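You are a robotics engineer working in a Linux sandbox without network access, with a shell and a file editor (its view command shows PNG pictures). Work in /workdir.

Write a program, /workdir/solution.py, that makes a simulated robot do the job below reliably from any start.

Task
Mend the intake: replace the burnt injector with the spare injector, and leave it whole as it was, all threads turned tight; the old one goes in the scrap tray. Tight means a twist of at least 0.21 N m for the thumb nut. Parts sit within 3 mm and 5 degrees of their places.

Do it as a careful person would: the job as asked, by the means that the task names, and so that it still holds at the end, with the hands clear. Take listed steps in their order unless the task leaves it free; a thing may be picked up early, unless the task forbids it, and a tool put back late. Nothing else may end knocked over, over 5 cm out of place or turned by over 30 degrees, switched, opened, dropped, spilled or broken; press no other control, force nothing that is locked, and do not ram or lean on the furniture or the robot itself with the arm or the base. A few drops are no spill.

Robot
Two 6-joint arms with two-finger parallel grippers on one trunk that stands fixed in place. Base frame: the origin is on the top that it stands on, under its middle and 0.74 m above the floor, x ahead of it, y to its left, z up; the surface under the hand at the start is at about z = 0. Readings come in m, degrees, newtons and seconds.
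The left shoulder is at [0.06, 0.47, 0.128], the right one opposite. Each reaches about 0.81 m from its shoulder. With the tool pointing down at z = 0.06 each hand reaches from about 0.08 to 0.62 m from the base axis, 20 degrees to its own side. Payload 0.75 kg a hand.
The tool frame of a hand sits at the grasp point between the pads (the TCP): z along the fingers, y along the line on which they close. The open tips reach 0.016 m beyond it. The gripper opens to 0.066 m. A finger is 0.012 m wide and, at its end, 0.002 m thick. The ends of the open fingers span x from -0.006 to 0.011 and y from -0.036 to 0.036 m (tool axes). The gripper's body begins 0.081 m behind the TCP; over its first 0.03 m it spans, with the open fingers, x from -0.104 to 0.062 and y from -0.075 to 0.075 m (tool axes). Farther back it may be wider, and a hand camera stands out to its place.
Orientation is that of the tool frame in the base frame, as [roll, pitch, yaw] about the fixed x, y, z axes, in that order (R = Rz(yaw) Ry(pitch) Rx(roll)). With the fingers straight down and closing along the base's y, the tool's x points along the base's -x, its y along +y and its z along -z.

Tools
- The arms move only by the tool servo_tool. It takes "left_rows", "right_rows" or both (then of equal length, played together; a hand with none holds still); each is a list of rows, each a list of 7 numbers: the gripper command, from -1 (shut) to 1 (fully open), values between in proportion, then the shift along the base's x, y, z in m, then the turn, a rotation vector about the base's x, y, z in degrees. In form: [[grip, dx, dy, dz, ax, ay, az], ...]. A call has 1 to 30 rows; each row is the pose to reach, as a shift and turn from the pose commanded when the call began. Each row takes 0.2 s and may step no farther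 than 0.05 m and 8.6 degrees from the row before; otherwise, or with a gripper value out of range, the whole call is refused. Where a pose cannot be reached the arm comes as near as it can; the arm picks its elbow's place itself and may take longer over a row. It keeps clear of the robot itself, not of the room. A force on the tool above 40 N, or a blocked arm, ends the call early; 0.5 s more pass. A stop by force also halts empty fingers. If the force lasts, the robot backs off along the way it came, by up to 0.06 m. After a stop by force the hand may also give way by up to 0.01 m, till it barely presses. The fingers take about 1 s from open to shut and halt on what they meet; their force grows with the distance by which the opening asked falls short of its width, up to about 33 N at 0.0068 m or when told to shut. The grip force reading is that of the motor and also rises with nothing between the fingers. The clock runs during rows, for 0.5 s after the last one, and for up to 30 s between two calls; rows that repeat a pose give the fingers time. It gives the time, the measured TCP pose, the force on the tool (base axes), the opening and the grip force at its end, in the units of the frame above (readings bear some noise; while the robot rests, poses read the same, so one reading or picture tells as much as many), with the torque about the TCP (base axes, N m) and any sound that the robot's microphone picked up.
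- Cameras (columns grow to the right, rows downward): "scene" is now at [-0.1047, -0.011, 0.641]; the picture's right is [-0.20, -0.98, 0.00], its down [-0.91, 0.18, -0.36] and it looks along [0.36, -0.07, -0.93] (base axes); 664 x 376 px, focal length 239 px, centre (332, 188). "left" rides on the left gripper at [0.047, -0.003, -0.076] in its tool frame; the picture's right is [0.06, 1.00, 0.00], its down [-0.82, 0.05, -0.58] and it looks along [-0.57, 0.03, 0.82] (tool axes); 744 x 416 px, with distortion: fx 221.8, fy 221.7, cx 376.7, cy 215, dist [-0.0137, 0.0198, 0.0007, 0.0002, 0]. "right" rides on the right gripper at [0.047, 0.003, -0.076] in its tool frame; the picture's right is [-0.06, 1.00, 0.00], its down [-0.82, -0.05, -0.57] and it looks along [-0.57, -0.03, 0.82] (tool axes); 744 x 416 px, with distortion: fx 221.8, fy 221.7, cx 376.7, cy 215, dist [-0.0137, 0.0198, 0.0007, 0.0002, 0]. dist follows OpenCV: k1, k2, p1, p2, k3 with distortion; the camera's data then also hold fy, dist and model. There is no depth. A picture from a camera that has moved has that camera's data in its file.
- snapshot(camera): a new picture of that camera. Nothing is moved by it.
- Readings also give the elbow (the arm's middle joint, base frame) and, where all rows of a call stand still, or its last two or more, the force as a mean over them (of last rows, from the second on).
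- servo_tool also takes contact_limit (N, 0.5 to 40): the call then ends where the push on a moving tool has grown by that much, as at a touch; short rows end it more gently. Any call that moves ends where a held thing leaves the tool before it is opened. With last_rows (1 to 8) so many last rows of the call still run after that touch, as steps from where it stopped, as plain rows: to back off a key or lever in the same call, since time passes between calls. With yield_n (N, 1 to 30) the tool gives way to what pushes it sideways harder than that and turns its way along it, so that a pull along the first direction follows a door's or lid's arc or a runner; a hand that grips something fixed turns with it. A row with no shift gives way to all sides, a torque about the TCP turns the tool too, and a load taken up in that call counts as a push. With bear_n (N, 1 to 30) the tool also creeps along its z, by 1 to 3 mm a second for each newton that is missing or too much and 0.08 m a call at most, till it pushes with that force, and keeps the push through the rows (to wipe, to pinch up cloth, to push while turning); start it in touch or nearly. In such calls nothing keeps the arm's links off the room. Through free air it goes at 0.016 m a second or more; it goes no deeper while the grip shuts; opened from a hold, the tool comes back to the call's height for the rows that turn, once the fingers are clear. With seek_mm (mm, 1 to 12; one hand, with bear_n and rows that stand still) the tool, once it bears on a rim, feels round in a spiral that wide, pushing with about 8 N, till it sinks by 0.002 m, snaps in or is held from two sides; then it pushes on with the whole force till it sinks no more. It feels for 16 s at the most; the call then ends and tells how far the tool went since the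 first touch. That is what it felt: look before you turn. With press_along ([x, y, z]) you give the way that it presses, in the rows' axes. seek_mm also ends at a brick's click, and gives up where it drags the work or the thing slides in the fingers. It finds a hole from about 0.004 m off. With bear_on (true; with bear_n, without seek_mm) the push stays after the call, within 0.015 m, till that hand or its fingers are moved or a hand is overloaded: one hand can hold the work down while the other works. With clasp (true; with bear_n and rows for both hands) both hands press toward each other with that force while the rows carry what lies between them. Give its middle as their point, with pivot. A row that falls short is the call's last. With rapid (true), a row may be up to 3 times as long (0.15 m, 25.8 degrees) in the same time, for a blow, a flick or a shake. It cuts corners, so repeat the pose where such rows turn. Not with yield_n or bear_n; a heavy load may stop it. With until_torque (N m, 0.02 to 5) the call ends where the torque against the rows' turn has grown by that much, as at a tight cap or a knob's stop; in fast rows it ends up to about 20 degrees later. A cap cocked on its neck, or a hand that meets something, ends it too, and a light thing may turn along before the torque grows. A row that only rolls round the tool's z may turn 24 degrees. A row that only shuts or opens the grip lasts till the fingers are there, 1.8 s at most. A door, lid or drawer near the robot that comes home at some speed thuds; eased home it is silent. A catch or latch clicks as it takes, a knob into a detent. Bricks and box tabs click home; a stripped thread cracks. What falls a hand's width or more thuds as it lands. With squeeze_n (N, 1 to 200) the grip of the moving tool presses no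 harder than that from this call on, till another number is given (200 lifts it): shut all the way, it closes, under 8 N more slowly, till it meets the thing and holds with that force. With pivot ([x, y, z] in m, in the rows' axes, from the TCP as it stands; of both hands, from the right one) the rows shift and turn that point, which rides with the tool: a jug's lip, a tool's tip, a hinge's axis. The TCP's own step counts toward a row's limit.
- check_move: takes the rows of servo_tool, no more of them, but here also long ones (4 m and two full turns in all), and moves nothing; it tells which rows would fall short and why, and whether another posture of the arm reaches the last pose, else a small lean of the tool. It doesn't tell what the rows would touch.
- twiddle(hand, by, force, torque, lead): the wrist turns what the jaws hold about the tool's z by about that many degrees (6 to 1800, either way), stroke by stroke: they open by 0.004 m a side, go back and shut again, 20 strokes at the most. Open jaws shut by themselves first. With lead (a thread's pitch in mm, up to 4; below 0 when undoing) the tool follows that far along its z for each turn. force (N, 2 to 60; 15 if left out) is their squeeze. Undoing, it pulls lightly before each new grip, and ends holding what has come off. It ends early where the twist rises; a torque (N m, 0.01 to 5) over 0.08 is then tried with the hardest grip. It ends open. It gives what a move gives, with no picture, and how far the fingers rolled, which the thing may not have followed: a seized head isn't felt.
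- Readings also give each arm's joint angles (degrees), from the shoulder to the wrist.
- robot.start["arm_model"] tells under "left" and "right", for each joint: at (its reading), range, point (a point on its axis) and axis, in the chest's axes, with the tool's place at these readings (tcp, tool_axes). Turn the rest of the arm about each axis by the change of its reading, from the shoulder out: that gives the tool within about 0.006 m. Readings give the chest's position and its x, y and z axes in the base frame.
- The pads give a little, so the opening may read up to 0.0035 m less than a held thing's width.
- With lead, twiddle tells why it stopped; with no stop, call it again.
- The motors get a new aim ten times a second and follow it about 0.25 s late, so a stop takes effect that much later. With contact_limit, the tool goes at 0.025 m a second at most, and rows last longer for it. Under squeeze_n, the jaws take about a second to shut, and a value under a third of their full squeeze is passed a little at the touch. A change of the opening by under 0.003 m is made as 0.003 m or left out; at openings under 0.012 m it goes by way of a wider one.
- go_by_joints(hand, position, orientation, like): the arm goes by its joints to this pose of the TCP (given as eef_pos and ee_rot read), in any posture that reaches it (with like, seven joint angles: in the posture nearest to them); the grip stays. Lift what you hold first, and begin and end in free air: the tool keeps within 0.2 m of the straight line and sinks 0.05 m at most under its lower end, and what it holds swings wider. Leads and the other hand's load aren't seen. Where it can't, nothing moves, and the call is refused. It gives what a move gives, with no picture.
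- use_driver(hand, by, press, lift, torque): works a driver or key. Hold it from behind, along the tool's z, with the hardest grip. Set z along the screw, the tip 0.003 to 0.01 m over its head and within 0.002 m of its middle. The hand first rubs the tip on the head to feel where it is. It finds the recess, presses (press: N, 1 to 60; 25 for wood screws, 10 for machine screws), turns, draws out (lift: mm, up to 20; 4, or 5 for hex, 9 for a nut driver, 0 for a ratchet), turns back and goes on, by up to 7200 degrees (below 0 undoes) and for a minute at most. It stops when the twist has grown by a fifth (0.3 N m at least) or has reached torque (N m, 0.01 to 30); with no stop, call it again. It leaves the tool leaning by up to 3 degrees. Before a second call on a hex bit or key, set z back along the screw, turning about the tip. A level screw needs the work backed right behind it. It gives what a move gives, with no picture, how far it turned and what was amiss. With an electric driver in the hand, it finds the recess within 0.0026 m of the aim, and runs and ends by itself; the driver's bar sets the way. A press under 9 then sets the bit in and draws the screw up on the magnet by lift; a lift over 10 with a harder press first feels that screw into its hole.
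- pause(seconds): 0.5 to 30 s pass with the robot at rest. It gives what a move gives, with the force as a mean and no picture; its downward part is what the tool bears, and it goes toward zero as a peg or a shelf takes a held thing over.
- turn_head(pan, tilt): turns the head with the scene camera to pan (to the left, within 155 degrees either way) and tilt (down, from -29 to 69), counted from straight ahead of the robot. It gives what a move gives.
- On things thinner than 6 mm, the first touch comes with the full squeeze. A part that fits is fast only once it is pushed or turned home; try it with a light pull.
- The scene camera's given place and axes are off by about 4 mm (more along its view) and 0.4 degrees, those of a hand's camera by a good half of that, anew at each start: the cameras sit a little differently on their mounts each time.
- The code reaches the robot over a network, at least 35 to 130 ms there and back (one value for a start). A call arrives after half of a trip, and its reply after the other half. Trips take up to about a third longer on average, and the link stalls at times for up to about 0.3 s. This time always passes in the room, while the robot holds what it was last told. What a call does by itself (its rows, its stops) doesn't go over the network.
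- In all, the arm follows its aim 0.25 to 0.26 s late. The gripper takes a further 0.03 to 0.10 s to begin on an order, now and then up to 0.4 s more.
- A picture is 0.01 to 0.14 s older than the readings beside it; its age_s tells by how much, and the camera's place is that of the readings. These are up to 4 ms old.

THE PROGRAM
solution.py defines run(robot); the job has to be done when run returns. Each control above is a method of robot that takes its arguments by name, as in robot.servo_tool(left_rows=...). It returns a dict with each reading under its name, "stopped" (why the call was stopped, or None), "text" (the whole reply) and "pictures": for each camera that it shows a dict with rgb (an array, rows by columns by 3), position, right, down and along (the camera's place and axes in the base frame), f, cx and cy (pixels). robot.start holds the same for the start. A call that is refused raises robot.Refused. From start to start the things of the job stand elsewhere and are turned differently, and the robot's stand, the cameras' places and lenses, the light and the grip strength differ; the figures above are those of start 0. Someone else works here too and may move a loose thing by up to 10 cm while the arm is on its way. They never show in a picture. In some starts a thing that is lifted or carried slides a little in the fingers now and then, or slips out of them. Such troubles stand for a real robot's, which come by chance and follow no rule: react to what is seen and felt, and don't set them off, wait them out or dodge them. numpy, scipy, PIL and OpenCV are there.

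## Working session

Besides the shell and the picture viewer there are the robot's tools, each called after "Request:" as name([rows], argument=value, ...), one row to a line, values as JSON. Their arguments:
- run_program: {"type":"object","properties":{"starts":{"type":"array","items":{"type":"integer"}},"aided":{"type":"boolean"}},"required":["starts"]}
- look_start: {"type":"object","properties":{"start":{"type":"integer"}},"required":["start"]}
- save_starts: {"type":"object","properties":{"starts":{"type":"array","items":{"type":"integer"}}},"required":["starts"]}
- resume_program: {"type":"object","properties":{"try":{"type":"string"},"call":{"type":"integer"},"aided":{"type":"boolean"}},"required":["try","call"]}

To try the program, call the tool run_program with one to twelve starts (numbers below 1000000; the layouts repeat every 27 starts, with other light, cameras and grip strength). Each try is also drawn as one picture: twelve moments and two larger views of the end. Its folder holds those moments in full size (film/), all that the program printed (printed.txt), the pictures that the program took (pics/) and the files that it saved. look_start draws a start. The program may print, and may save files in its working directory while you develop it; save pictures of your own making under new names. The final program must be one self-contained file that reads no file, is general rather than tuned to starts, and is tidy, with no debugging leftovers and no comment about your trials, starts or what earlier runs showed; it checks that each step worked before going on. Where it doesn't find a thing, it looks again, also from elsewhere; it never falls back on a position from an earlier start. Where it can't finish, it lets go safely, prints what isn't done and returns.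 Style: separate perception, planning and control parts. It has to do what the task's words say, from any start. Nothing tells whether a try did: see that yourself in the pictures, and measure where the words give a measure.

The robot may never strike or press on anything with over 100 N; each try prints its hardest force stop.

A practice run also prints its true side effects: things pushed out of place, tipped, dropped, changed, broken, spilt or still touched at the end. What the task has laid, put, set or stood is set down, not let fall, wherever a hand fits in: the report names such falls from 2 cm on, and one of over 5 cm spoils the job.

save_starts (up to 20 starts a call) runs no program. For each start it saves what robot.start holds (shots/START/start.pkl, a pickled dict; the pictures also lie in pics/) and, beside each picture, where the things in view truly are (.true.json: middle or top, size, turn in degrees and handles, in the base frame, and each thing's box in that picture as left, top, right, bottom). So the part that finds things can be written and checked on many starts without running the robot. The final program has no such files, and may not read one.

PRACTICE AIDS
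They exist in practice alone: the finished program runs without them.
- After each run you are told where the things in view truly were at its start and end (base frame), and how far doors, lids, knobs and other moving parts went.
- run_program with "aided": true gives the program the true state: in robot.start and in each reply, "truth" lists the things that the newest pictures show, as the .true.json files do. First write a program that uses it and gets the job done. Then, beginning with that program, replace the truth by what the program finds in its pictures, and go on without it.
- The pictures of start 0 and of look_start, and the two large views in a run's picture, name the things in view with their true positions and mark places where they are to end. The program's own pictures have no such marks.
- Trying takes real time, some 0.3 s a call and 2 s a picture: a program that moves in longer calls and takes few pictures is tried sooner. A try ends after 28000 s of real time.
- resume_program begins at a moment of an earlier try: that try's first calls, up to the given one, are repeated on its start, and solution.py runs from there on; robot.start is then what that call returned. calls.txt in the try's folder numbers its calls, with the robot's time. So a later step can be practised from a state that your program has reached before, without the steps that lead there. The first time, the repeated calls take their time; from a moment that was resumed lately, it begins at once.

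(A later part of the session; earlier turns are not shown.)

```bash
cd /workdir/dev; wc -l src/*.py; cat b.sh; cat src/10_geometry.py src/20_solids.py src/25_things.py
```

```text
   122 src/10_geometry.py
   143 src/20_solids.py
   169 src/25_things.py
   218 src/30_views.py
   212 src/35_find.py
    86 src/36_hand.py
   152 src/38_scene.py
    61 src/40_arm.py
   400 src/45_plan.py
   220 src/60_control.py
   472 src/65_job.py
  2255 total
cd /workdir/dev; cat src/[1-6]*.py dbg.py $1 > ../solution.py; python3 -c "import ast;ast.parse(open('../solution.py').read())"
import itertools
from contextlib import contextmanager
from dataclasses import dataclass, field, replace

import cv2
import numpy as np
from scipy.spatial import ConvexHull
from scipy.spatial.transform import Rotation

# ======================================================================================
# Geometry: poses are 4 x 4 matrices, lengths are metres, angles are degrees
# ======================================================================================

MM = 0.001
X, Y, Z = np.eye(3)
DOWN = np.diag([-1.0, 1.0, -1.0])


def unit(vector):
    vector = np.asarray(vector, float)
    return vector / np.maximum(np.linalg.norm(vector, axis=-1, keepdims=True), 1e-12)


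def norm(vector):
    return float(np.linalg.norm(vector))


def wrap(angle):
    return (angle + 180.0) % 360.0 - 180.0


def rotation(vector):
    return Rotation.from_rotvec(np.asarray(vector, float), degrees=True).as_matrix()


def about_y(angle):
    c, s = np.cos(np.radians(angle)), np.sin(np.radians(angle))
    return np.array([[c, 0, s], [0, 1, 0], [-s, 0, c]])


def about_z(angle):
    c, s = np.cos(np.radians(angle)), np.sin(np.radians(angle))
    return np.array([[c, -s, 0], [s, c, 0], [0, 0, 1]])


def rotation_vector(matrix):
    return Rotation.from_matrix(matrix[:3, :3]).as_rotvec(degrees=True)


def pose(position=(0.0, 0.0, 0.0), axes=None):
    result = np.eye(4)
    result[:3, 3] = position
    if axes is not None:
        result[:3, :3] = axes
    return result


def upright(position, yaw=0.0):
    return pose(position, about_z(yaw))


def inverse(frame):
    return pose(-frame[:3, :3].T @ frame[:3, 3], frame[:3, :3].T)


def apply(frame, points):
    return np.asarray(points, float) @ frame[:3, :3].T + frame[:3, 3]


def shifted(frames, shift):
    result = frames.copy()
    result[..., :3, 3] += shift
    return result


def backed(frames, way):
    """Poses drawn back along their own z."""
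    return shifted(frames, -way * frames[..., :3, 2])


def lean(tools):
    """How far tools are from pointing down."""
    return np.degrees(np.arccos(np.clip(-tools[..., 2, 2], -1, 1)))


def yaws(step):
    return [upright((0, 0, 0), yaw) for yaw in range(0, 360, step)]


def turn_about(point, vector):
    axes = rotation(vector)
    return pose(point - axes @ point, axes)


def heading(vector):
    return float(np.degrees(np.arctan2(vector[1], vector[0])))


def angle_between(first, second):
    return float(np.degrees(np.arctan2(norm(np.cross(first, second)), np.dot(first, second))))


def swing(first, second):
    """The shortest rotation vector that takes one direction to another."""
    return unit(np.cross(first, second)) * angle_between(first, second)


def axes_along(direction):
    """Some right-handed axes whose z is the given direction."""
    z = unit(direction)
    x = unit(np.cross(Y if abs(z[1]) < 0.9 else X, z))
    return np.column_stack([x, np.cross(z, x), z])


def difference(goal, now):
    """Shift and rotation vector, in the parent frame, that take one pose to another."""
    return goal[:3, 3] - now[:3, 3], rotation_vector(goal[:3, :3] @ now[:3, :3].T)


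def between(first, second, share):
    shift, turn = difference(second, first)
    return pose(first[:3, 3] + share * shift, rotation(share * turn) @ first[:3, :3])


# ======================================================================================
# Perception, part 1: the shapes of the things
# ======================================================================================

class Rod:
    """A round cylinder between two points, given in millimetres."""

    def __init__(self, start, end, radius, colour, spacing=1.6):
        start, end = np.array(start, float) * MM, np.array(end, float) * MM
        self.frame = pose(start, axes_along(end - start))
        self.inverse = inverse(self.frame)
        self.length, self.radius = norm(end - start), radius * MM
        self.middle, self.extent = (start + end) / 2, np.hypot(self.length / 2, self.radius)
        sides = np.array([-1, 1]) * self.radius
        self.corners = apply(self.frame, list(itertools.product(sides, sides, (0, self.length))))
        self.colour = np.array(colour, float)
        self.around = max(10, int(2 * np.pi * radius / spacing))
        self.along = int(self.length / MM / spacing)

    def distance(self, points):
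        local = apply(self.inverse, points)
        radial = np.hypot(local[:, 0], local[:, 1]) - self.radius
        axial = np.abs(local[:, 2] - self.length / 2) - self.length / 2
        return np.where((radial > 0) & (axial > 0), np.hypot(radial, axial), np.maximum(radial, axial))

    def hit(self, eye, rays):
        """Distance along each ray (inf for a miss) and the normal where it hits."""
        o, d = apply(self.inverse, eye), rays @ self.frame[:3, :3]
        a = np.maximum(d[:, 0] ** 2 + d[:, 1] ** 2, 1e-12)
        b = d[:, :2] @ o[:2]
        square = b * b - a * (o[:2] @ o[:2] - self.radius ** 2)
        root = np.sqrt(np.maximum(square, 0))
        dz = np.where(np.abs(d[:, 2]) < 1e-9, 1e-9, d[:, 2])
        low, high = -o[2] / dz, (self.length - o[2]) / dz
        wall, lid = (-b - root) / a, np.minimum(low, high)
        enter = np.maximum(wall, lid)
        leave = np.minimum((-b + root) / a, np.maximum(low, high))
        radial = (o + enter[:, None] * d) * [1, 1, 0] / self.radius
        normal = np.where((wall > lid)[:, None], radial, -np.sign(dz)[:, None] * Z)
        hits = (square > 0) & (enter < leave) & (enter > 0)
        return np.where(hits, enter, np.inf), normal @ self.frame[:3, :3].T

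    def outline(self, eye):
        """Points on the rims and flanks as seen from the eye, and the tangents there."""
        o = apply(self.inverse, eye)
        angles = np.arange(self.around) * 2 * np.pi / self.around
        ring = np.column_stack([np.cos(angles), np.sin(angles), 0 * angles])
        points = [self.radius * ring, self.radius * ring + self.length * Z]
        tangents = [np.cross(Z, ring)] * 2
        half = np.arccos(min(1.0, self.radius / max(norm(o[:2]), 1e-9)))
        heights = (np.arange(self.along) + 0.5)[:, None] / max(self.along, 1) * self.length
        for angle in np.arctan2(o[1], o[0]) + np.array([-half, half]):
            points.append(self.radius * np.array([np.cos(angle), np.sin(angle), 0]) + heights * Z)
            tangents.append(np.tile(Z, (self.along, 1)))
        return apply(self.frame, np.vstack(points)), np.vstack(tangents) @ self.frame[:3, :3].T


class Hull:
    """The convex hull of some corners, given in millimetres."""

    def __init__(self, corners, colour, spacing=2.5):
        self.corners = np.array(corners, float) * MM
        self.middle = self.corners.mean(0)
        self.extent = np.linalg.norm(self.corners - self.middle, axis=1).max()
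        self.colour = np.array(colour, float)
        hull = ConvexHull(self.corners)
        self.planes = np.unique(np.round(hull.equations, 7), axis=0)
        edges = set()
        for face, neighbours in enumerate(hull.neighbors):
            for other in neighbours:
                if hull.equations[face, :3] @ hull.equations[other, :3] < 0.999:
                    edges.add(tuple(sorted(set(hull.simplices[face]) & set(hull.simplices[other]))))
        marks = []
        for a, b in sorted(edges):
            count = int(norm(self.corners[b] - self.corners[a]) / MM / spacing)
            marks += [(a, b, (k + 0.5) / count) for k in range(count)]
        self.marks = np.array(marks).reshape(-1, 3)

    def distance(self, points):
        return (points @ self.planes[:, :3].T + self.planes[:, 3]).max(1)

    def hit(self, eye, rays):
        slope = rays @ self.planes[:, :3].T
        slope = np.where(np.abs(slope) < 1e-9, 1e-9, slope)
        crossing = -(self.planes[:, :3] @ eye + self.planes[:, 3]) / slope
        entries = np.where(slope < 0, crossing, -np.inf)
        enter, leave = entries.max(1), np.where(slope > 0, crossing, np.inf).min(1)
        hits = (enter < leave) & (enter > 0)
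        return np.where(hits, enter, np.inf), self.planes[entries.argmax(1), :3]

    def outline(self, _eye):
        a, b = (self.corners[self.marks[:, k].astype(int)] for k in (0, 1))
        return a + self.marks[:, 2:] * (b - a), unit(b - a)


def box(xs, ys, zs, colour, spacing=2.5, frame=None):
    corners = np.array(list(itertools.product(xs, ys, zs)), float)
    return Hull(corners if frame is None else apply(frame, corners), colour, spacing)


def peg(x, y, bottom, top, radius, colour, spacing=1.6):
    return Rod((x, y, bottom), (x, y, top), radius, colour, spacing)


@dataclass(eq=False)
class Body:
    """Shapes at a pose in the base frame."""
    shapes: list
    frame: np.ndarray

    def moved(self, motion):
        return Body(self.shapes, motion @ self.frame)

    @property
    def corners(self):
        return apply(self.frame, np.vstack([shape.corners for shape in self.shapes]))

    @property
    def middle(self):
        return apply(self.frame, self.shapes[0].middle)

    def distance(self, points):
        local = apply(inverse(self.frame), points)
        return np.min([shape.distance(local) for shape in self.shapes], axis=0)


def cast(bodies, eye, rays):
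    """Distance (inf for a miss) and expected colour along rays from one point."""
    depth, colour = np.full(len(rays), np.inf), np.zeros((len(rays), 3))
    for body in bodies:
        origin, local = apply(inverse(body.frame), eye), rays @ body.frame[:3, :3]
        for shape in body.shapes:
            way = shape.middle - origin
            gap = way @ way - shape.extent ** 2
            near = np.flatnonzero(local @ way > (np.sqrt(gap) if gap > 0 else -np.inf))
            if len(near):
                distance, normal = shape.hit(origin, local[near])
                nearer = distance < depth[near]
                light = 0.74 + 0.26 * (normal[nearer] @ body.frame[2, :3])
                depth[near[nearer]], colour[near[nearer]] = distance[nearer], light[:, None] * shape.colour
    return depth, colour


BENCH_BLUE, PLATE_GREY, ALLOY, CAP_GREY = (58, 98, 138), (74, 78, 90), (165, 168, 176), (138, 147, 166)
BRASS, BROWN, YELLOW, STEEL = (150, 114, 25), (78, 46, 22), (220, 184, 35), (160, 164, 172)
BLACK, RED, BLUE, SHADE = (16, 16, 19), (190, 24, 28), (40, 88, 128), (25, 28, 33)
ROBOT_GREY, MAST_BLUE, PAPER = (27, 29, 34), (50, 55, 80), (205, 203, 198)

# The intake's frame stands on the bench under the injector, x toward the flange, y toward the rest.
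INTAKE = [
    box((-60, 65), (-85, 75), (0, 12), PLATE_GREY, 4),
    box((-45.2, -19), (26, 66.2), (12, 12.3), RED),
    Rod((-28, 0, 42), (28.3, 0, 42), 22, ALLOY, 2.5),
    box((28.3, 33.4), (-29.3, 29.3), (16.4, 67.3), ALLOY),
    box((35.7, 48.2), (-33.2, 33.2), (12, 72), BLUE),
    Rod((-50, 0, 42), (-28, 0, 42), 25.3, BLACK, 2.5),
    Rod((-43.4, 0, 42), (-34, 0, 42), 26, STEEL, 2.5),
    peg(0, 0, 42, 88, 14.6, ALLOY),
    peg(0, 0, 88, 88.1, 8.2, SHADE),
    peg(0, -36, 12, 122, 8.1, ALLOY),
    peg(0, -36, 122, 140, 2.7, STEEL, 1.0),
    box((-20, 20), (169.6, 270.5), (0, 19.8), CAP_GREY),
    box((-20, 20), (154.2, 285.8), (0, 3), STEEL),
    peg(0, 190, 19.8, 19.9, 8.4, SHADE),
    peg(0, 250, 19.8, 19.9, 8.4, SHADE),
]
REST_HOLES = [pose((0, 0.19, 0.004)), pose((0, 0.25, 0.004))]
THREAD_PITCH, THREAD_LENGTH = 1 * MM, 6.5 * MM
NUT = [peg(0, 0, 20.9, 30.8, 14, BRASS), peg(0, 0, 0, 20.9, 7.5, BRASS)]
CAP = [peg(0, 0, 0, 22.7, 11, CAP_GREY), Rod((0, 0, 17.4), (0, 35.8, 17.4), 4.1, CAP_GREY),
       Hull([(s * x, y, z) for s in (-1, 1) for x, y in ((6.6, 0), (9.8, -36)) for z in (1, 7.3)], CAP_GREY, 1.6),
       peg(0, -36, 1, 7.3, 9.8, CAP_GREY), peg(0, -36, 7.3, 7.4, 3.3, SHADE, 1.0)]
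TRAY = [box((-68, 68), (-52, 52), (0, 38), RED, 3), box((-75, 75), (-60, 60), (38, 45), RED, 3)]
TRAY_FLOOR = 0.004
TRAY_WALLS = [box((-68, 68), (-52, 52), (0, 4), RED, 99),
              *(box((63 * s, 75 * s), (-60, 60), (0, 45), RED, 99) for s in (-1, 1)),
              *(box((-75, 75), (48 * s, 60 * s), (0, 45), RED, 99) for s in (-1, 1))]
LEAFLET = [Hull([(x, y, z) for x in (-211, 211) for y, z in ((-94, 0), (-92, 0), (55, 264), (57, 264))], PAPER, 6),
           box((-211, 211), (-92, 97), (0, 2), PAPER, 6)]
LEAFLET_SPACE = [Hull([(x, y, z) for x in (-212, 212) for y, z in ((-97, 0), (98, 0), (50, 266), (60, 266))],
                      PAPER, 999)]
MAST = [peg(0, 0, 0, 50, 52, ALLOY, 99), Rod((0, 0, 50), (-140, 0, 455), 32, MAST_BLUE, 99)]
ARM_FOOT = [peg(0, 0, 0, 25, 105, ROBOT_GREY, 99), peg(0, 0, 0, 175, 66, ROBOT_GREY, 99),
            box((-200, -50), (-55, 55), (0, 80), ROBOT_GREY, 99)]


def injector(plastic, metal):
    """An injector on its nozzle, its plug toward -x."""
    plug = pose((0, 0, 35.3), rotation(21 * Y))
    return [peg(0, 0, 21.8, 51.9, 9.8, plastic), peg(0, 0, 0, 21.8, 7.8, 0.8 * np.array(metal)),
            peg(0, 0, 51.9, 68, 5.8, metal), box((-23.5, 0), (-6.4, 6.4), (-4.3, 4.3), plastic, 1.2, plug),
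            box((-24, -23.5), (-4.4, 4.4), (-3.2, 3.2), BLACK, 1.2, plug)]


def finger(side):
    tip = [(x, side * y, 15.5) for x in (-2.2, 7.7) for y in (-0.1, 1.7)]
    root = [(x, side * y, -57) for x in (-26.3, 24.3) for y in (6.4, 27.9)]
    return [Hull(tip + root, ROBOT_GREY, 1.2),
            Rod((18.8, side * 6.2, -51.1), (18.8, side * 23.7, -51.1), 9, ROBOT_GREY, 0.9),
            box((-26, 20), (side * 6.5, side * 23), (-85, -57), ROBOT_GREY, 99)]


FINGERS = {side: finger(side) for side in (-1, 1)}
PALM = [Hull([(x, side * y, z) for x in (-24, 22) for side in (-1, 1) for y, z in ((76, -81), (76, -103), (32, -140))],
             ROBOT_GREY),
        box((-116, -24), (-24, 24), (-142, -96), ROBOT_GREY), box((22, 66), (-20, 20), (-103, -68), ROBOT_GREY),
        peg(0, 0, -175, -135, 42, ROBOT_GREY)]
PAD = np.array([2.7, 0, 11]) * MM
FULL_OPENING = 0.066


def finger_bodies(tool, opening):
    return [Body(shapes, tool @ pose(side * opening / 2 * Y)) for side, shapes in FINGERS.items()]


def tipped(shapes, turn):
    """The pose in which some shapes, turned from upright, just touch a level surface."""
    axes = rotation(turn)
    lowest = min((shape.outline(Z)[0] @ axes[2]).min() for shape in shapes)
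    return pose(-lowest * Z, axes)


@dataclass(eq=False)
class Thing:
    """Something to be found: how it looks and rests, the room it takes, and where it is."""
    name: str
    shapes: list
    telltales: list
    rests: list = field(default_factory=lambda: [np.eye(4)])
    solids: list = None
    round: bool = False
    frame: np.ndarray = None
    last_place: np.ndarray = field(default_factory=lambda: 0.2 * X)

    @property
    def body(self):
        return Body(self.shapes, self.frame)

    @property
    def solid(self):
        return Body(self.solids or self.shapes, self.frame)

    def angle(self, first, second):
        """How far two poses of the thing are turned against each other; a round thing's spin doesn't count."""
        return angle_between(first[:3, 2], second[:3, 2]) if self.round else norm(difference(first, second)[1])

    def level(self):
        """Take a slight lean out of the pose: it shows poorly, and a thing at rest has one of a few leans."""
        axis = self.frame[:3, 2]
        error = min((angle_between(axis, Z) - angle_between(rest[:3, 2], Z) for rest in self.rests), key=abs)
        if abs(error) < 5:
            self.frame = turn_about(self.body.middle, error * unit(np.cross(axis, Z))) @ self.frame


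@dataclass
class Grip:
    """A section for the pads, its axis along z; spins maps the ways round it to their costs."""
    frame: np.ndarray
    width: float
    spins: dict
    can_fit: bool = False


def all_round(step, cost):
    return dict.fromkeys(range(0, 360, step), cost)


@dataclass(eq=False)
class Part(Thing):
    """A piece of the intake. It comes clear of its seat when lifted by its entry.

    Its tumbles are pairs of poses: let go in the first, it tips over into the second.
    """
    grips: list = None
    tumbles: list = field(default_factory=list)
    seat: np.ndarray = None
    entry: float = 0.0
    stemmed: bool = False
    seated: bool = False
    inspected: bool = False


def an_injector(name, plastic, metal):
    shapes = injector(plastic, metal)
    body = Grip(pose(46 * MM * Z), 19.6 * MM, {0: 0.0, 180: 1.0, **dict.fromkeys((-12, 12, 168, 192), 2.0)}, can_fit=True)
    inlet = Grip(pose(61 * MM * Z), 11.6 * MM, all_round(30, 3.0), can_fit=True)
    nozzle = Grip(pose(14 * MM * Z), 15.6 * MM, all_round(30, 3.0))
    return Part(name, shapes, [((-0.002, 0, 0.039), plastic)],
                rests=[np.eye(4), tipped(shapes, 90 * X), tipped(shapes, -90 * X)],
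                grips=[body, inlet, nozzle], seat=pose(66 * MM * Z), entry=22 * MM, stemmed=True)


def a_cap():
    cup = Grip(pose(11 * MM * Z), 22 * MM, {**all_round(15, 2.0), 90: 0.0, 270: 0.0}, can_fit=True)
    pipe = Grip(pose(np.array([0, 25, 17.4]) * MM, about_z(90) @ about_y(90)), 8.6 * MM, all_round(15, 3.0))
    tab = Grip(pose(np.array([0, -27, 4.2]) * MM, about_z(90) @ about_y(90)), 6.3 * MM, {90: 4.0, 270: 4.0})
    falls = [(tilt * way, outcome * way) for way in (Y, -Y) for tilt, outcome in ((15, 0), (30, 0), (110, 90))]
    return Part("fuel cap", CAP, [((0, -0.003, 0.012), CAP_GREY)],
                rests=[np.eye(4), *(tipped(CAP, turn) for turn in (90 * Y, -90 * Y, 155 * X, 180 * X))],
                tumbles=[(tipped(CAP, start), tipped(CAP, end)) for start, end in [*falls, (45 * X, 0 * X)]],
                grips=[cup, pipe, tab], seat=pose(121 * MM * Z), entry=18 * MM)


def a_nut():
    head = Grip(pose(24 * MM * Z), 28 * MM, {**all_round(30, 1.0), 90: 0.0, 270: 0.0}, can_fit=True)
    stem = Grip(pose(9 * MM * Z), 15 * MM, all_round(30, 3.0))
    return Part("thumb nut", NUT, [((0, 0, 0.022), BRASS)],
                rests=[np.eye(4), *(tipped(NUT, tilt * X) for tilt in (73, 90, 180))],
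                tumbles=[(tipped(NUT, 105 * X), tipped(NUT, 90 * X))],
                grips=[head, stem], seat=pose(np.array([0, -36, 128]) * MM), entry=12 * MM, round=True, stemmed=True)
```

```bash
cd /workdir/dev; cat src/40_arm.py src/45_plan.py
```

```text
# ======================================================================================
# Planning, part 1: the arms' kinematics
# ======================================================================================

MOVING_JOINTS = [0, 1, 3, 4, 5, 6]


def in_reach(joints):
    return not np.isnan(joints).any()


class Linkage:
    """An arm with waist, shoulder, elbow and a three-joint wrist, measured from its model."""

    def __init__(self, model, chest):
        points, at = np.array(model["point"]) + chest, np.array(model["at"])
        self.side = float(np.sign(model["axis"][0][2]))
        self.shoulder, elbow, wrist = points[1], points[3], points[5]
        self.upper, self.fore = norm(elbow - self.shoulder), norm(wrist - elbow)
        self.hand = norm(np.array(model["tcp"]) + chest - wrist)
        upper_arm = about_z(-self.side * at[0]) @ (elbow - self.shoulder)
        self.crook = float(np.degrees(np.arctan2(upper_arm[0], upper_arm[2]))) - at[1]
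        self.limits = np.array(model["range"])[MOVING_JOINTS]

    def forward(self, q):
        """The tool's pose, and the places of elbow and wrist."""
        waist = about_z(self.side * q[0])
        elbow = self.shoulder + self.upper * (waist @ about_y(q[1] + self.crook))[:, 2]
        forearm = waist @ about_y(q[1] + q[2])
        wrist = elbow + self.fore * forearm[:, 2]
        axes = forearm @ about_z(self.side * q[3]) @ about_y(q[4]) @ about_z(self.side * q[5])
        return pose(wrist + self.hand * axes[:, 2], axes), elbow, wrist

    def spheres(self, q):
        """Middles and radii that cover the links; the upper arm runs straight, then crooks to the elbow."""
        _, elbow, wrist = self.forward(q)
        crook = self.shoulder + self.upper * (about_z(self.side * q[0]) @ about_y(q[1]))[:, 2]
        middles = np.vstack([np.linspace(self.shoulder, crook, 16)[8:], np.linspace(elbow, wrist, 10)])
        return middles, np.r_[np.linspace(0.034, 0.04, 8), np.full(10, 0.05)]

    def solve(self, tools):
        """Joint angles (elbow up, wrist bent down) for tool poses; nan beyond reach."""
        x, y, z = np.moveaxis(tools[..., :3, 3] - self.hand * tools[..., :3, 2] - self.shoulder, -1, 0)
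        cosine = (x * x + y * y + z * z - self.upper ** 2 - self.fore ** 2) / (2 * self.upper * self.fore)
        bend = np.arccos(np.where(np.abs(cosine) < 1, cosine, np.nan))
        raised = np.arctan2(self.fore * np.sin(bend), self.upper + self.fore * np.cos(bend))
        waist, upper = np.arctan2(y, x), np.arctan2(np.hypot(x, y), z) - raised
        cw, sw, cf, sf = np.cos(waist), np.sin(waist), np.cos(upper + bend), np.sin(upper + bend)
        forearm = np.array([[cf * cw, cf * sw, -sf], [-sw, cw, 0 * cw], [sf * cw, sf * sw, cf]])
        rest = np.einsum("ij...,...jk->ik...", forearm, tools[..., :3, :3])
        roll, spin = np.arctan2(rest[1, 2], rest[0, 2]), np.arctan2(rest[2, 1], -rest[2, 0])
        angles = np.degrees(np.stack([waist, upper, bend, roll, np.arccos(np.clip(rest[2, 2], -1, 1)), spin], -1))
        return angles * [self.side, 1, 1, self.side, 1, self.side] + [0, -self.crook, self.crook, 0, 0, 0]

    def jacobian(self, q):
        """The tool's shift (m) and turn (degrees) for one degree of each joint."""
        tool = self.forward(q)[0]
        return np.column_stack([np.concatenate(difference(self.forward(q + 1e-3 * e)[0], tool)) / 1e-3
                                for e in np.eye(6)])


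# ======================================================================================
# Planning, part 2: room to move
# ======================================================================================

AMPLE = 0.02
TRAVEL_MARGIN = 0.012
GRAZE = 3.5 * MM


def skin(shapes, spacing):
    """Points spread over the surfaces of some shapes."""
    found = []
    for shape in shapes:
        steps = [np.linspace(low, high, 2 + int((high - low) / spacing))
                 for low, high in zip(shape.corners.min(0), shape.corners.max(0))]
        grid = np.stack(np.meshgrid(*steps), -1).reshape(-1, 3)
        points = np.vstack([grid[np.abs(shape.distance(grid)) < 0.6 * spacing], shape.corners])
        for _ in range(4):
            gap = shape.distance(points)
            slope = np.column_stack([shape.distance(points + 1e-6 * axis) - gap for axis in np.eye(3)])
            points = points - gap[:, None] * unit(slope)
        found.append(points)
    return np.vstack(found)


FINGER_SKIN = skin(FINGERS[1], 6 * MM)
FINGER_MARGINS = np.interp(FINGER_SKIN[:, 2], (-0.06, 0.01), (4 * MM, 1 * MM))
PALM_SKIN, PALM_CORNERS = skin(PALM, 10 * MM), Body(PALM, np.eye(4)).corners
PALM_MARGIN = 7 * MM


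def finger_points(opening):
    return np.vstack([(FINGER_SKIN + opening / 2 * Y) * [1, side, 1] for side in (-1, 1)])


def rooms(hand, joints, opening, solids, load=None):
    """The room, beyond their margins, that fingers and load, palm and links each have to the bench and each solid."""
    tool, (links, radii) = hand.tool(joints), hand.linkage.spheres(joints)
    carried = load.corners if load else np.zeros((0, 3))
    points = np.vstack([links, apply(tool, np.vstack([PALM_SKIN, finger_points(opening), carried]))])
    margins = np.r_[radii, np.full(len(PALM_SKIN), PALM_MARGIN), FINGER_MARGINS, FINGER_MARGINS, np.zeros(len(carried))]
    gaps = np.vstack([points[:, 2], np.full((len(solids), len(points)), np.inf)])
    for gap, body in zip(gaps[1:], solids):
        local, corners = apply(inverse(body.frame), points), np.vstack([shape.corners for shape in body.shapes])
        near = np.maximum(corners.min(0) - local, local - corners.max(0)).max(1) < margins + AMPLE
        if near.any():
            gap[near] = body.distance(points[near])
    return np.minimum(AMPLE, np.minimum.reduceat(gaps - margins, [0, len(links), len(links) + len(PALM_SKIN)], axis=1))


def reach(hand, tools):
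    """The joints for some poses; nan where they aren't well within the arm's limits."""
    joints = hand.joints_for(tools)
    low = np.maximum(hand.linkage.limits[:, 0] + 6, [-135, -99, hand.linkage.crook + 20, -130, 18, -180])
    high = np.minimum(hand.linkage.limits[:, 1] - 6, [135, 99, 151, 130, 180, 180])
    return np.where(np.all((low < joints) & (joints < high), axis=-1, keepdims=True), joints, np.nan)


def home(waist=0.0):
    """The joints with the hand drawn in and held high."""
    return np.array([waist, -17.0, 80.0, 0.0, 117.0, 0.0])


def raised(hand, joints, height):
    """The joints with the tool lifted to a height, and drawn in as far as that needs; nan if none do."""
    tool = hand.tool(joints)
    if tool[2, 3] >= height:
        return joints
    inward = unit((hand.linkage.shoulder - tool[:3, 3]) * [1, 1, 0])
    options = reach(hand, np.array([shifted(tool, (height - tool[2, 3]) * Z + way * inward)
                                    for way in np.arange(0, 0.2, 0.02)]))
    return next((found for found in options if np.abs(found - joints).max() < 90), joints * np.nan)


def ways(hand, start, goal):
    """Lists of joints that lead from start to goal, the low and plain ones first."""
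    ends, found = np.array([hand.tool(start), hand.tool(goal)]), []
    for height in np.arange(min(*ends[:, 2, 3], 0.38), 0.40, 0.025):
        first, last = raised(hand, start, height), raised(hand, goal, height)
        found += [(height, [first, last]), (height + 0.25, [first, home(first[0]), home(last[0]), last])]
    random = np.random.default_rng(0)
    for spread in np.linspace(0.04, 0.25, 200):
        corners = shifted(ends, spread * random.uniform((-1, -1, 0), 1, (2, 3)))
        if np.abs(reach(hand, corners) - [start, goal]).max() < 90:
            found.append((corners[:, 2, 3].max() + spread + 0.03, reach(hand, corners)))
    return [[start, *way, goal] for _, way in sorted(found, key=lambda option: option[0]) if in_reach(way)]


def route(hand, start, goal, opening, solids, load):
    """The best way through joint space that keeps its distance, as a list of joints; None if all touch."""
    def room(joints):
        return rooms(hand, joints, opening, solids, load)

    def steps(way):
        fine = np.vstack([np.linspace(a, b, 2 + int(norm((b - a) * [1, 1, 1, 0.5, 0.5, 0.25]) / 2.0))[1:]
                          for a, b in zip(way, way[1:])])
        return itertools.chain(*(fine[first::8] for first in (4, 0, 2, 6, 1, 3, 5, 7)))

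    ends = np.minimum(room(start), room(goal))
    wanted, needed = np.minimum(ends, TRAVEL_MARGIN) - 1.5 * MM, np.minimum(ends - 3 * MM, 0)
    best, least = None, np.inf
    for way in ways(hand, start, goal):
        lack = 0.0
        for there in map(room, steps(way)):
            lack = max(lack, (wanted - there).max()) if np.all(there > needed) else np.inf
            if lack >= least:
                break
        if lack < least:
            best, least = way[1:], lack
        if least == 0:
            break
    return best


# ======================================================================================
# Planning, part 3: what it costs to take or leave a part
# ======================================================================================

HOVER = 0.055
LIFT = 0.02
FINGER_ROOM, LEAST_FINGER_ROOM = 0.013, 0.007
MOST_LEAN = 65.0


@dataclass(eq=False)
class Grasp:
    """A hand's tool pose in the frame of a part, and the width between its pads."""
    hand: str
    frame: np.ndarray
    width: float
    cost: float = 0.0
    can_fit: bool = True


@dataclass(eq=False)
class Spot:
    """A pose to take a part from or let it go in, on a thing or on the bench; it goes in from so far above."""
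    local: np.ndarray
    on: Thing = None
    entry: float = 0.0
    cost: float = 0.0
    is_seat: bool = False
    tumbles_to: np.ndarray = None

    @property
    def frame(self):
        return self.local if self.on is None else self.on.frame @ self.local

    @property
    def outcome(self):
        return Spot(self.frame if self.tumbles_to is None else self.tumbles_to)


@dataclass
class Contact:
    """A grasp at a spot, and how wide the fingers open there."""
    grasp: Grasp
    spot: Spot
    opening: float


def pinches(part, hands):
    """All ways to pinch a part in which the fingers touch it nowhere but at their pads."""
    body, found = Body(part.shapes, np.eye(4)), []
    for grip in part.grips:
        shut, parted = (finger_points(grip.width + room) for room in (0, LEAST_FINGER_ROOM))
        for (spin, cost), tilt in itertools.product(grip.spins.items(), range(-180, 180, 15)):
            frame = grip.frame @ pose(axes=about_z(spin) @ about_y(tilt) @ DOWN) @ pose(-PAD)
            if body.distance(apply(frame, shut)).min() > -0.7 * MM < body.distance(apply(frame, parted)).min() - 2.5 * MM:
                found += [Grasp(hand, frame, grip.width, cost, grip.can_fit) for hand in hands]
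    return found


class Efforts:
    """A table of what it costs to use each of some grasps at each of some spots.

    It is filled in from the arms' postures; the room round the hand is checked entry by entry, on demand.
    """

    def __init__(self, planner, grasps, spots, solids):
        self.hands, self.grasps, self.spots, self.solids = planner.hands, grasps, spots, solids
        self.costs, self.openings = np.full((len(grasps), len(spots)), np.inf, np.float32), {}
        self.grasp_frames = np.array([grasp.frame for grasp in grasps])
        self.grasp_costs = np.array([grasp.cost for grasp in grasps], np.float32)
        self.spot_frames = np.reshape([spot.frame for spot in spots], (-1, 4, 4))
        self.rises = np.array([spot.entry + LIFT for spot in spots])
        seats, spot_costs = np.array([spot.is_seat for spot in spots], bool), np.array([spot.cost for spot in spots])
        possible = self.grasp_frames[:, :3, 2] @ self.spot_frames[:, 2, :3].T < -np.cos(np.radians(MOST_LEAN))
        possible &= np.logical_or.outer([grasp.can_fit for grasp in grasps], ~seats)
        for name, now in planner.postures().items():
            g, s = np.nonzero(possible & np.array([[grasp.hand == name] for grasp in grasps]))
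            tools = self.spot_frames[s] @ self.grasp_frames[g]
            clear = (tools[:, 2] @ np.c_[PALM_CORNERS, np.ones(len(PALM_CORNERS))].T).min(1) > PALM_MARGIN
            g, s, tools = g[clear], s[clear], tools[clear]
            costs = spot_costs[s] + (lean(tools) / 15 + (lean(tools) / 35) ** 2) * (1 + seats[s])
            costs += self.strain(self.postures(name, g, s), now)
            for failed in planner.failures[name]:
                alike = np.sum(tools[:, :3, :3] * failed[:3, :3], axis=(1, 2)) > 1 + 2 * np.cos(np.radians(20))
                costs += 4.0 * (alike & (np.linalg.norm(tools[:, :3, 3] - failed[:3, 3], axis=1) < 0.02))
            self.costs[g, s] = np.where(np.isnan(costs), np.inf, costs)

    def postures(self, hand, g, s):
        """The joints at the spot, on the way there, and with the part lifted."""
        tools = self.spot_frames[s] @ self.grasp_frames[g]
        lifted = shifted(tools, np.multiply.outer(self.rises[s], Z))
        return reach(self.hands[hand], np.array([tools, backed(tools, HOVER / 2), backed(tools, HOVER), lifted]))

    @staticmethod
    def strain(postures, now):
        """A cost that grows with the way to go and toward the arm's limits; nan if the postures don't join up."""
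        _, _, elbow, roll, pitch, spin = postures[0].T
        excess = [(80 - elbow) / 25, (elbow - 142) / 6, np.abs(roll) / 60, (38 - pitch) / 8, (np.abs(spin) - 130) / 25,
                  np.abs(postures[0] - now).sum(1) / 400]
        return np.where(np.abs(postures - postures[0]).max(axis=(0, 2)) < 45, np.maximum(excess, 0).sum(0), np.nan)

    def check(self, g, s):
        """Add the cost of tight room to an entry; True if that was known already or adds nothing."""
        if (g, s) in self.openings:
            return True
        grasp, extra = self.grasps[g], np.inf
        postures = self.postures(grasp.hand, g, s)
        self.openings[g, s] = None
        for finger_room, cost in ((FINGER_ROOM, 0.0), (LEAST_FINGER_ROOM, 1.5)):
            opening = grasp.width + finger_room
            gaps = (rooms(self.hands[grasp.hand], joints, opening, self.solids).min() for joints in postures)
            gaps = list(itertools.takewhile(lambda gap: gap > -GRAZE, gaps)) if cost < extra else []
            if len(gaps) == len(postures):
                cost += np.interp(min(gaps), (-GRAZE, -0.2 * MM, 0, 4 * MM), (30, 12, 1, 0))
                extra, self.openings[g, s] = min((extra, self.openings[g, s]), (cost, opening))
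        self.costs[g, s] += extra
        return extra == 0

    def contact(self, g, s):
        return Contact(self.grasps[g], self.spots[s], self.openings[g, s])


def cheapest_chain(in_hand, leaves, releases, retakes):
    """The cheapest way to a goal, given what it costs to have each grasp in hand and to take it anew at a stop.

    Returns its cost, and the entries of the tables that it uses, as (table, grasp, spot).
    """
    remaining = [leaves.costs.min(1)]
    for _ in range(3 if releases.spots else 0):
        onward = (retakes.costs + (retakes.grasp_costs + remaining[-1])[:, None]).min(0)
        remaining.append((releases.costs + onward).min(1))
    totals = in_hand + np.array(remaining)
    (stops, g), chain = np.unravel_index(totals.argmin(), totals.shape), []
    for later in remaining[:stops][::-1]:
        onward = retakes.costs + (retakes.grasp_costs + later)[:, None]
        s = np.argmin(releases.costs[g] + onward.min(0))
        chain.append((releases, g, s))
        g = onward[:, s].argmin()
        chain.append((retakes, g, s))
    return totals.min(), [*chain, (leaves, g, leaves.costs[g].argmin())]


# ======================================================================================
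# Planning, part 4: which hand takes a part how, and where it goes
# ======================================================================================

NUT_HOLD = 0.034


@dataclass
class Strokes:
    """The hand that turns the nut, and how far its last joint is free to turn either way."""
    hand: str
    tight_end: float
    loose_end: float


class Planner:
    """Chooses hands, grasps, spots and viewpoints for the scene as it is believed to be."""

    AWKWARD = 6.0
    PATIENCE = 4000

    def __init__(self, scene, hands, postures):
        self.scene, self.hands, self.postures = scene, hands, postures
        self.grasps = {part: pinches(part, hands) for part in scene.parts}
        self.failures = {hand: [] for hand in hands}

    def avoid(self, hand, tool):
        """Prefer other ways from now on to a pose at which a hand has failed."""
        self.failures[hand].append(tool)

    def has_room(self, hand, tool, opening):
        """Whether a hand can still go to a pose that has moved since it was planned."""
        joints = self.hands[hand].joints_for(tool)
        return in_reach(joints) and rooms(self.hands[hand], joints, opening, self.scene.solids()).min() > -GRAZE

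    def seat_spots(self, part):
        rise = THREAD_LENGTH if part is self.scene.nut else 0.0
        return [Spot(shifted(part.seat, rise * Z) @ yaw, self.scene.intake, part.entry - rise, is_seat=True)
                for yaw in yaws(30 if part.round else 360)]

    def tray_spots(self):
        return [Spot(pose((x, 0, TRAY_FLOOR)) @ yaw, self.scene.tray, cost=20 * abs(x))
                for x in (0, -0.025, 0.025) for yaw in yaws(30)]

    def open_places(self, part, spacing):
        """Places on the bench with their costs, the best first: near the intake, and well away from tall things."""
        scene, chosen = self.scene, []
        places, solids = np.reshape(scene.free_places, (-1, 3)), scene.solids(part)
        room, headroom = (np.min([body.distance(places + height * Z) for body in bodies], axis=0)
                          for bodies, height in ((solids, 0.01), (scene.robot, 0.14)))
        costs = 1.0 + 6 * np.linalg.norm(places - scene.intake.frame[:3, 3], axis=1)
        costs += 20 * np.maximum(0.08 - room, 0) + 25 * np.maximum(0.16 - headroom, 0)
        costs += 20 * np.maximum(0.16 - scene.bench.depth(places), 0)
        if scene.leaflet.frame is not None:
            ways = np.linspace(scene.intake.frame[:3, 3], places, 12).reshape(-1, 3) + 0.1 * Z
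            costs += 40 * np.maximum(0.08 - scene.leaflet.solid.distance(ways), 0).reshape(12, -1).mean(0)
        for k in np.argsort(costs):
            if room[k] > 0.05 and all(norm(places[k] - place) > spacing for place, _ in chosen):
                chosen.append((places[k], costs[k]))
        return chosen

    def parking_spots(self, part):
        return [Spot(pose(place) @ yaw, cost=cost) for place, cost in self.open_places(part, 0.05) for yaw in yaws(45)]

    def stops(self, part):
        """Spots to let a part go at, any way up, to take it anew."""
        spots = []
        for (place, cost), yaw in itertools.product(self.open_places(part, 0.11)[:10], yaws(45)):
            there = pose(place) @ yaw
            spots += [Spot(there @ rest, cost=cost + (rest[2, 2] < 0.9)) for rest in part.rests]
            spots += [Spot(there @ start, cost=cost + 4, tumbles_to=there @ end) for start, end in part.tumbles]
        return spots

    def search(self, part, grasps, goals, starts):
        """The first contact of the best way to one of some goals, with stops where that is better, or None.

        Without spots to start from, the part is in the first of the grasps already.
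        """
        def table(spots):
            return Efforts(self, grasps, spots, self.scene.solids(part))

        takes, leaves, (least, contact) = table(starts), table(goals), (np.inf, None)
        in_hand = np.r_[0.0, np.full(len(grasps) - 1, np.inf)]
        for with_stops in (False, True):
            stops = self.stops(part) if with_stops else []
            releases, retakes = table(stops), table([stop.outcome for stop in stops])
            for _ in range(self.PATIENCE):
                cost, chain = cheapest_chain(takes.costs.min(1) + takes.grasp_costs if starts else in_hand,
                                             leaves, releases, retakes)
                if cost >= least:
                    break
                if starts:
                    chain.insert(0, (takes, chain[0][1], takes.costs[chain[0][1]].argmin()))
                if all(efforts.check(g, s) for efforts, g, s in chain):
                    least, contact = cost, chain[0][0].contact(*chain[0][1:])
            if least < self.AWKWARD + min(goal.cost for goal in goals):
                break
        return contact

    def take(self, part, goals):
        """How to take a part on its way to one of some goals, or None."""
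        levelled = part.frame @ upright((0, 0, 0), heading(part.frame[2]) + 90)
        poses = [levelled @ yaw for yaw in yaws(30)] if part.round else [part.frame]
        return self.search(part, self.grasps[part], goals, [Spot(frame, entry=part.entry) for frame in poses])

    def leave(self, part, goals, held):
        """Where to let go of a held part on its way to one of some goals, or None."""
        return self.search(part, [replace(held, cost=np.inf), *self.grasps[part]], goals, [])

    def nut_tool(self, hand, spin):
        """The tool's pose round the nut on its stud, with the last joint at that angle; nan beyond reach."""
        place = np.r_[self.scene.seat_of(self.scene.nut)[:2, 3], self.scene.nut.frame[2, 3] + NUT_HOLD]
        return self.hands[hand].tool(np.r_[self.hands[hand].joints_for(pose(place, DOWN))[:5], spin])

    def strokes(self):
        """The best hand and range to turn the nut with, or None."""
        nut, options, spins = self.scene.nut, [], np.arange(-160, 161, 16)
        for name, hand in self.hands.items():
            grasps = [Grasp(name, self.nut_tool(name, spin), nut.grips[0].width) for spin in spins]
            efforts = Efforts(self, grasps, [Spot(np.eye(4))], self.scene.solids(nut))
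            for g in np.flatnonzero(efforts.costs < np.inf):
                efforts.check(g, 0)
            for free, run in itertools.groupby(range(len(spins)), key=lambda g: efforts.costs[g, 0] < np.inf):
                run = list(run)
                if free and len(run) > 4:
                    ends = sorted(spins[[run[0], run[-1]]], key=lambda spin: -hand.linkage.side * spin)
                    options.append((efforts.costs[run].min() - 0.15 * len(run), Strokes(name, *ends)))
        return min(options, key=lambda option: option[0], default=(0, None))[1]

    def lookouts(self, place, distance, hands, load=None):
        """Hands and joints that point the fingers at a place from free air, the easiest first."""
        options, solids, now = [], self.scene.solids(), self.postures()
        for name, yaw, slant, extra in itertools.product(hands, range(0, 360, 45), (0, 20, 40), (0, 0.04, 0.1)):
            hand = self.hands[name]
            outward = unit((place - hand.linkage.shoulder) * [1, 1, 0])
            tool = backed(pose(place, rotation(slant * np.cross(outward, Z)) @ about_z(yaw) @ DOWN), distance + extra)
            joints = reach(hand, tool)
            if in_reach(joints):
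                options.append((slant / 15 + 50 * extra + np.abs(joints - now[name]).sum() / 150, name, joints))
        for _, name, joints in sorted(options, key=lambda option: option[0]):
            if rooms(self.hands[name], joints, FULL_OPENING, solids, load).min() > 0.018:
                yield name, joints
```

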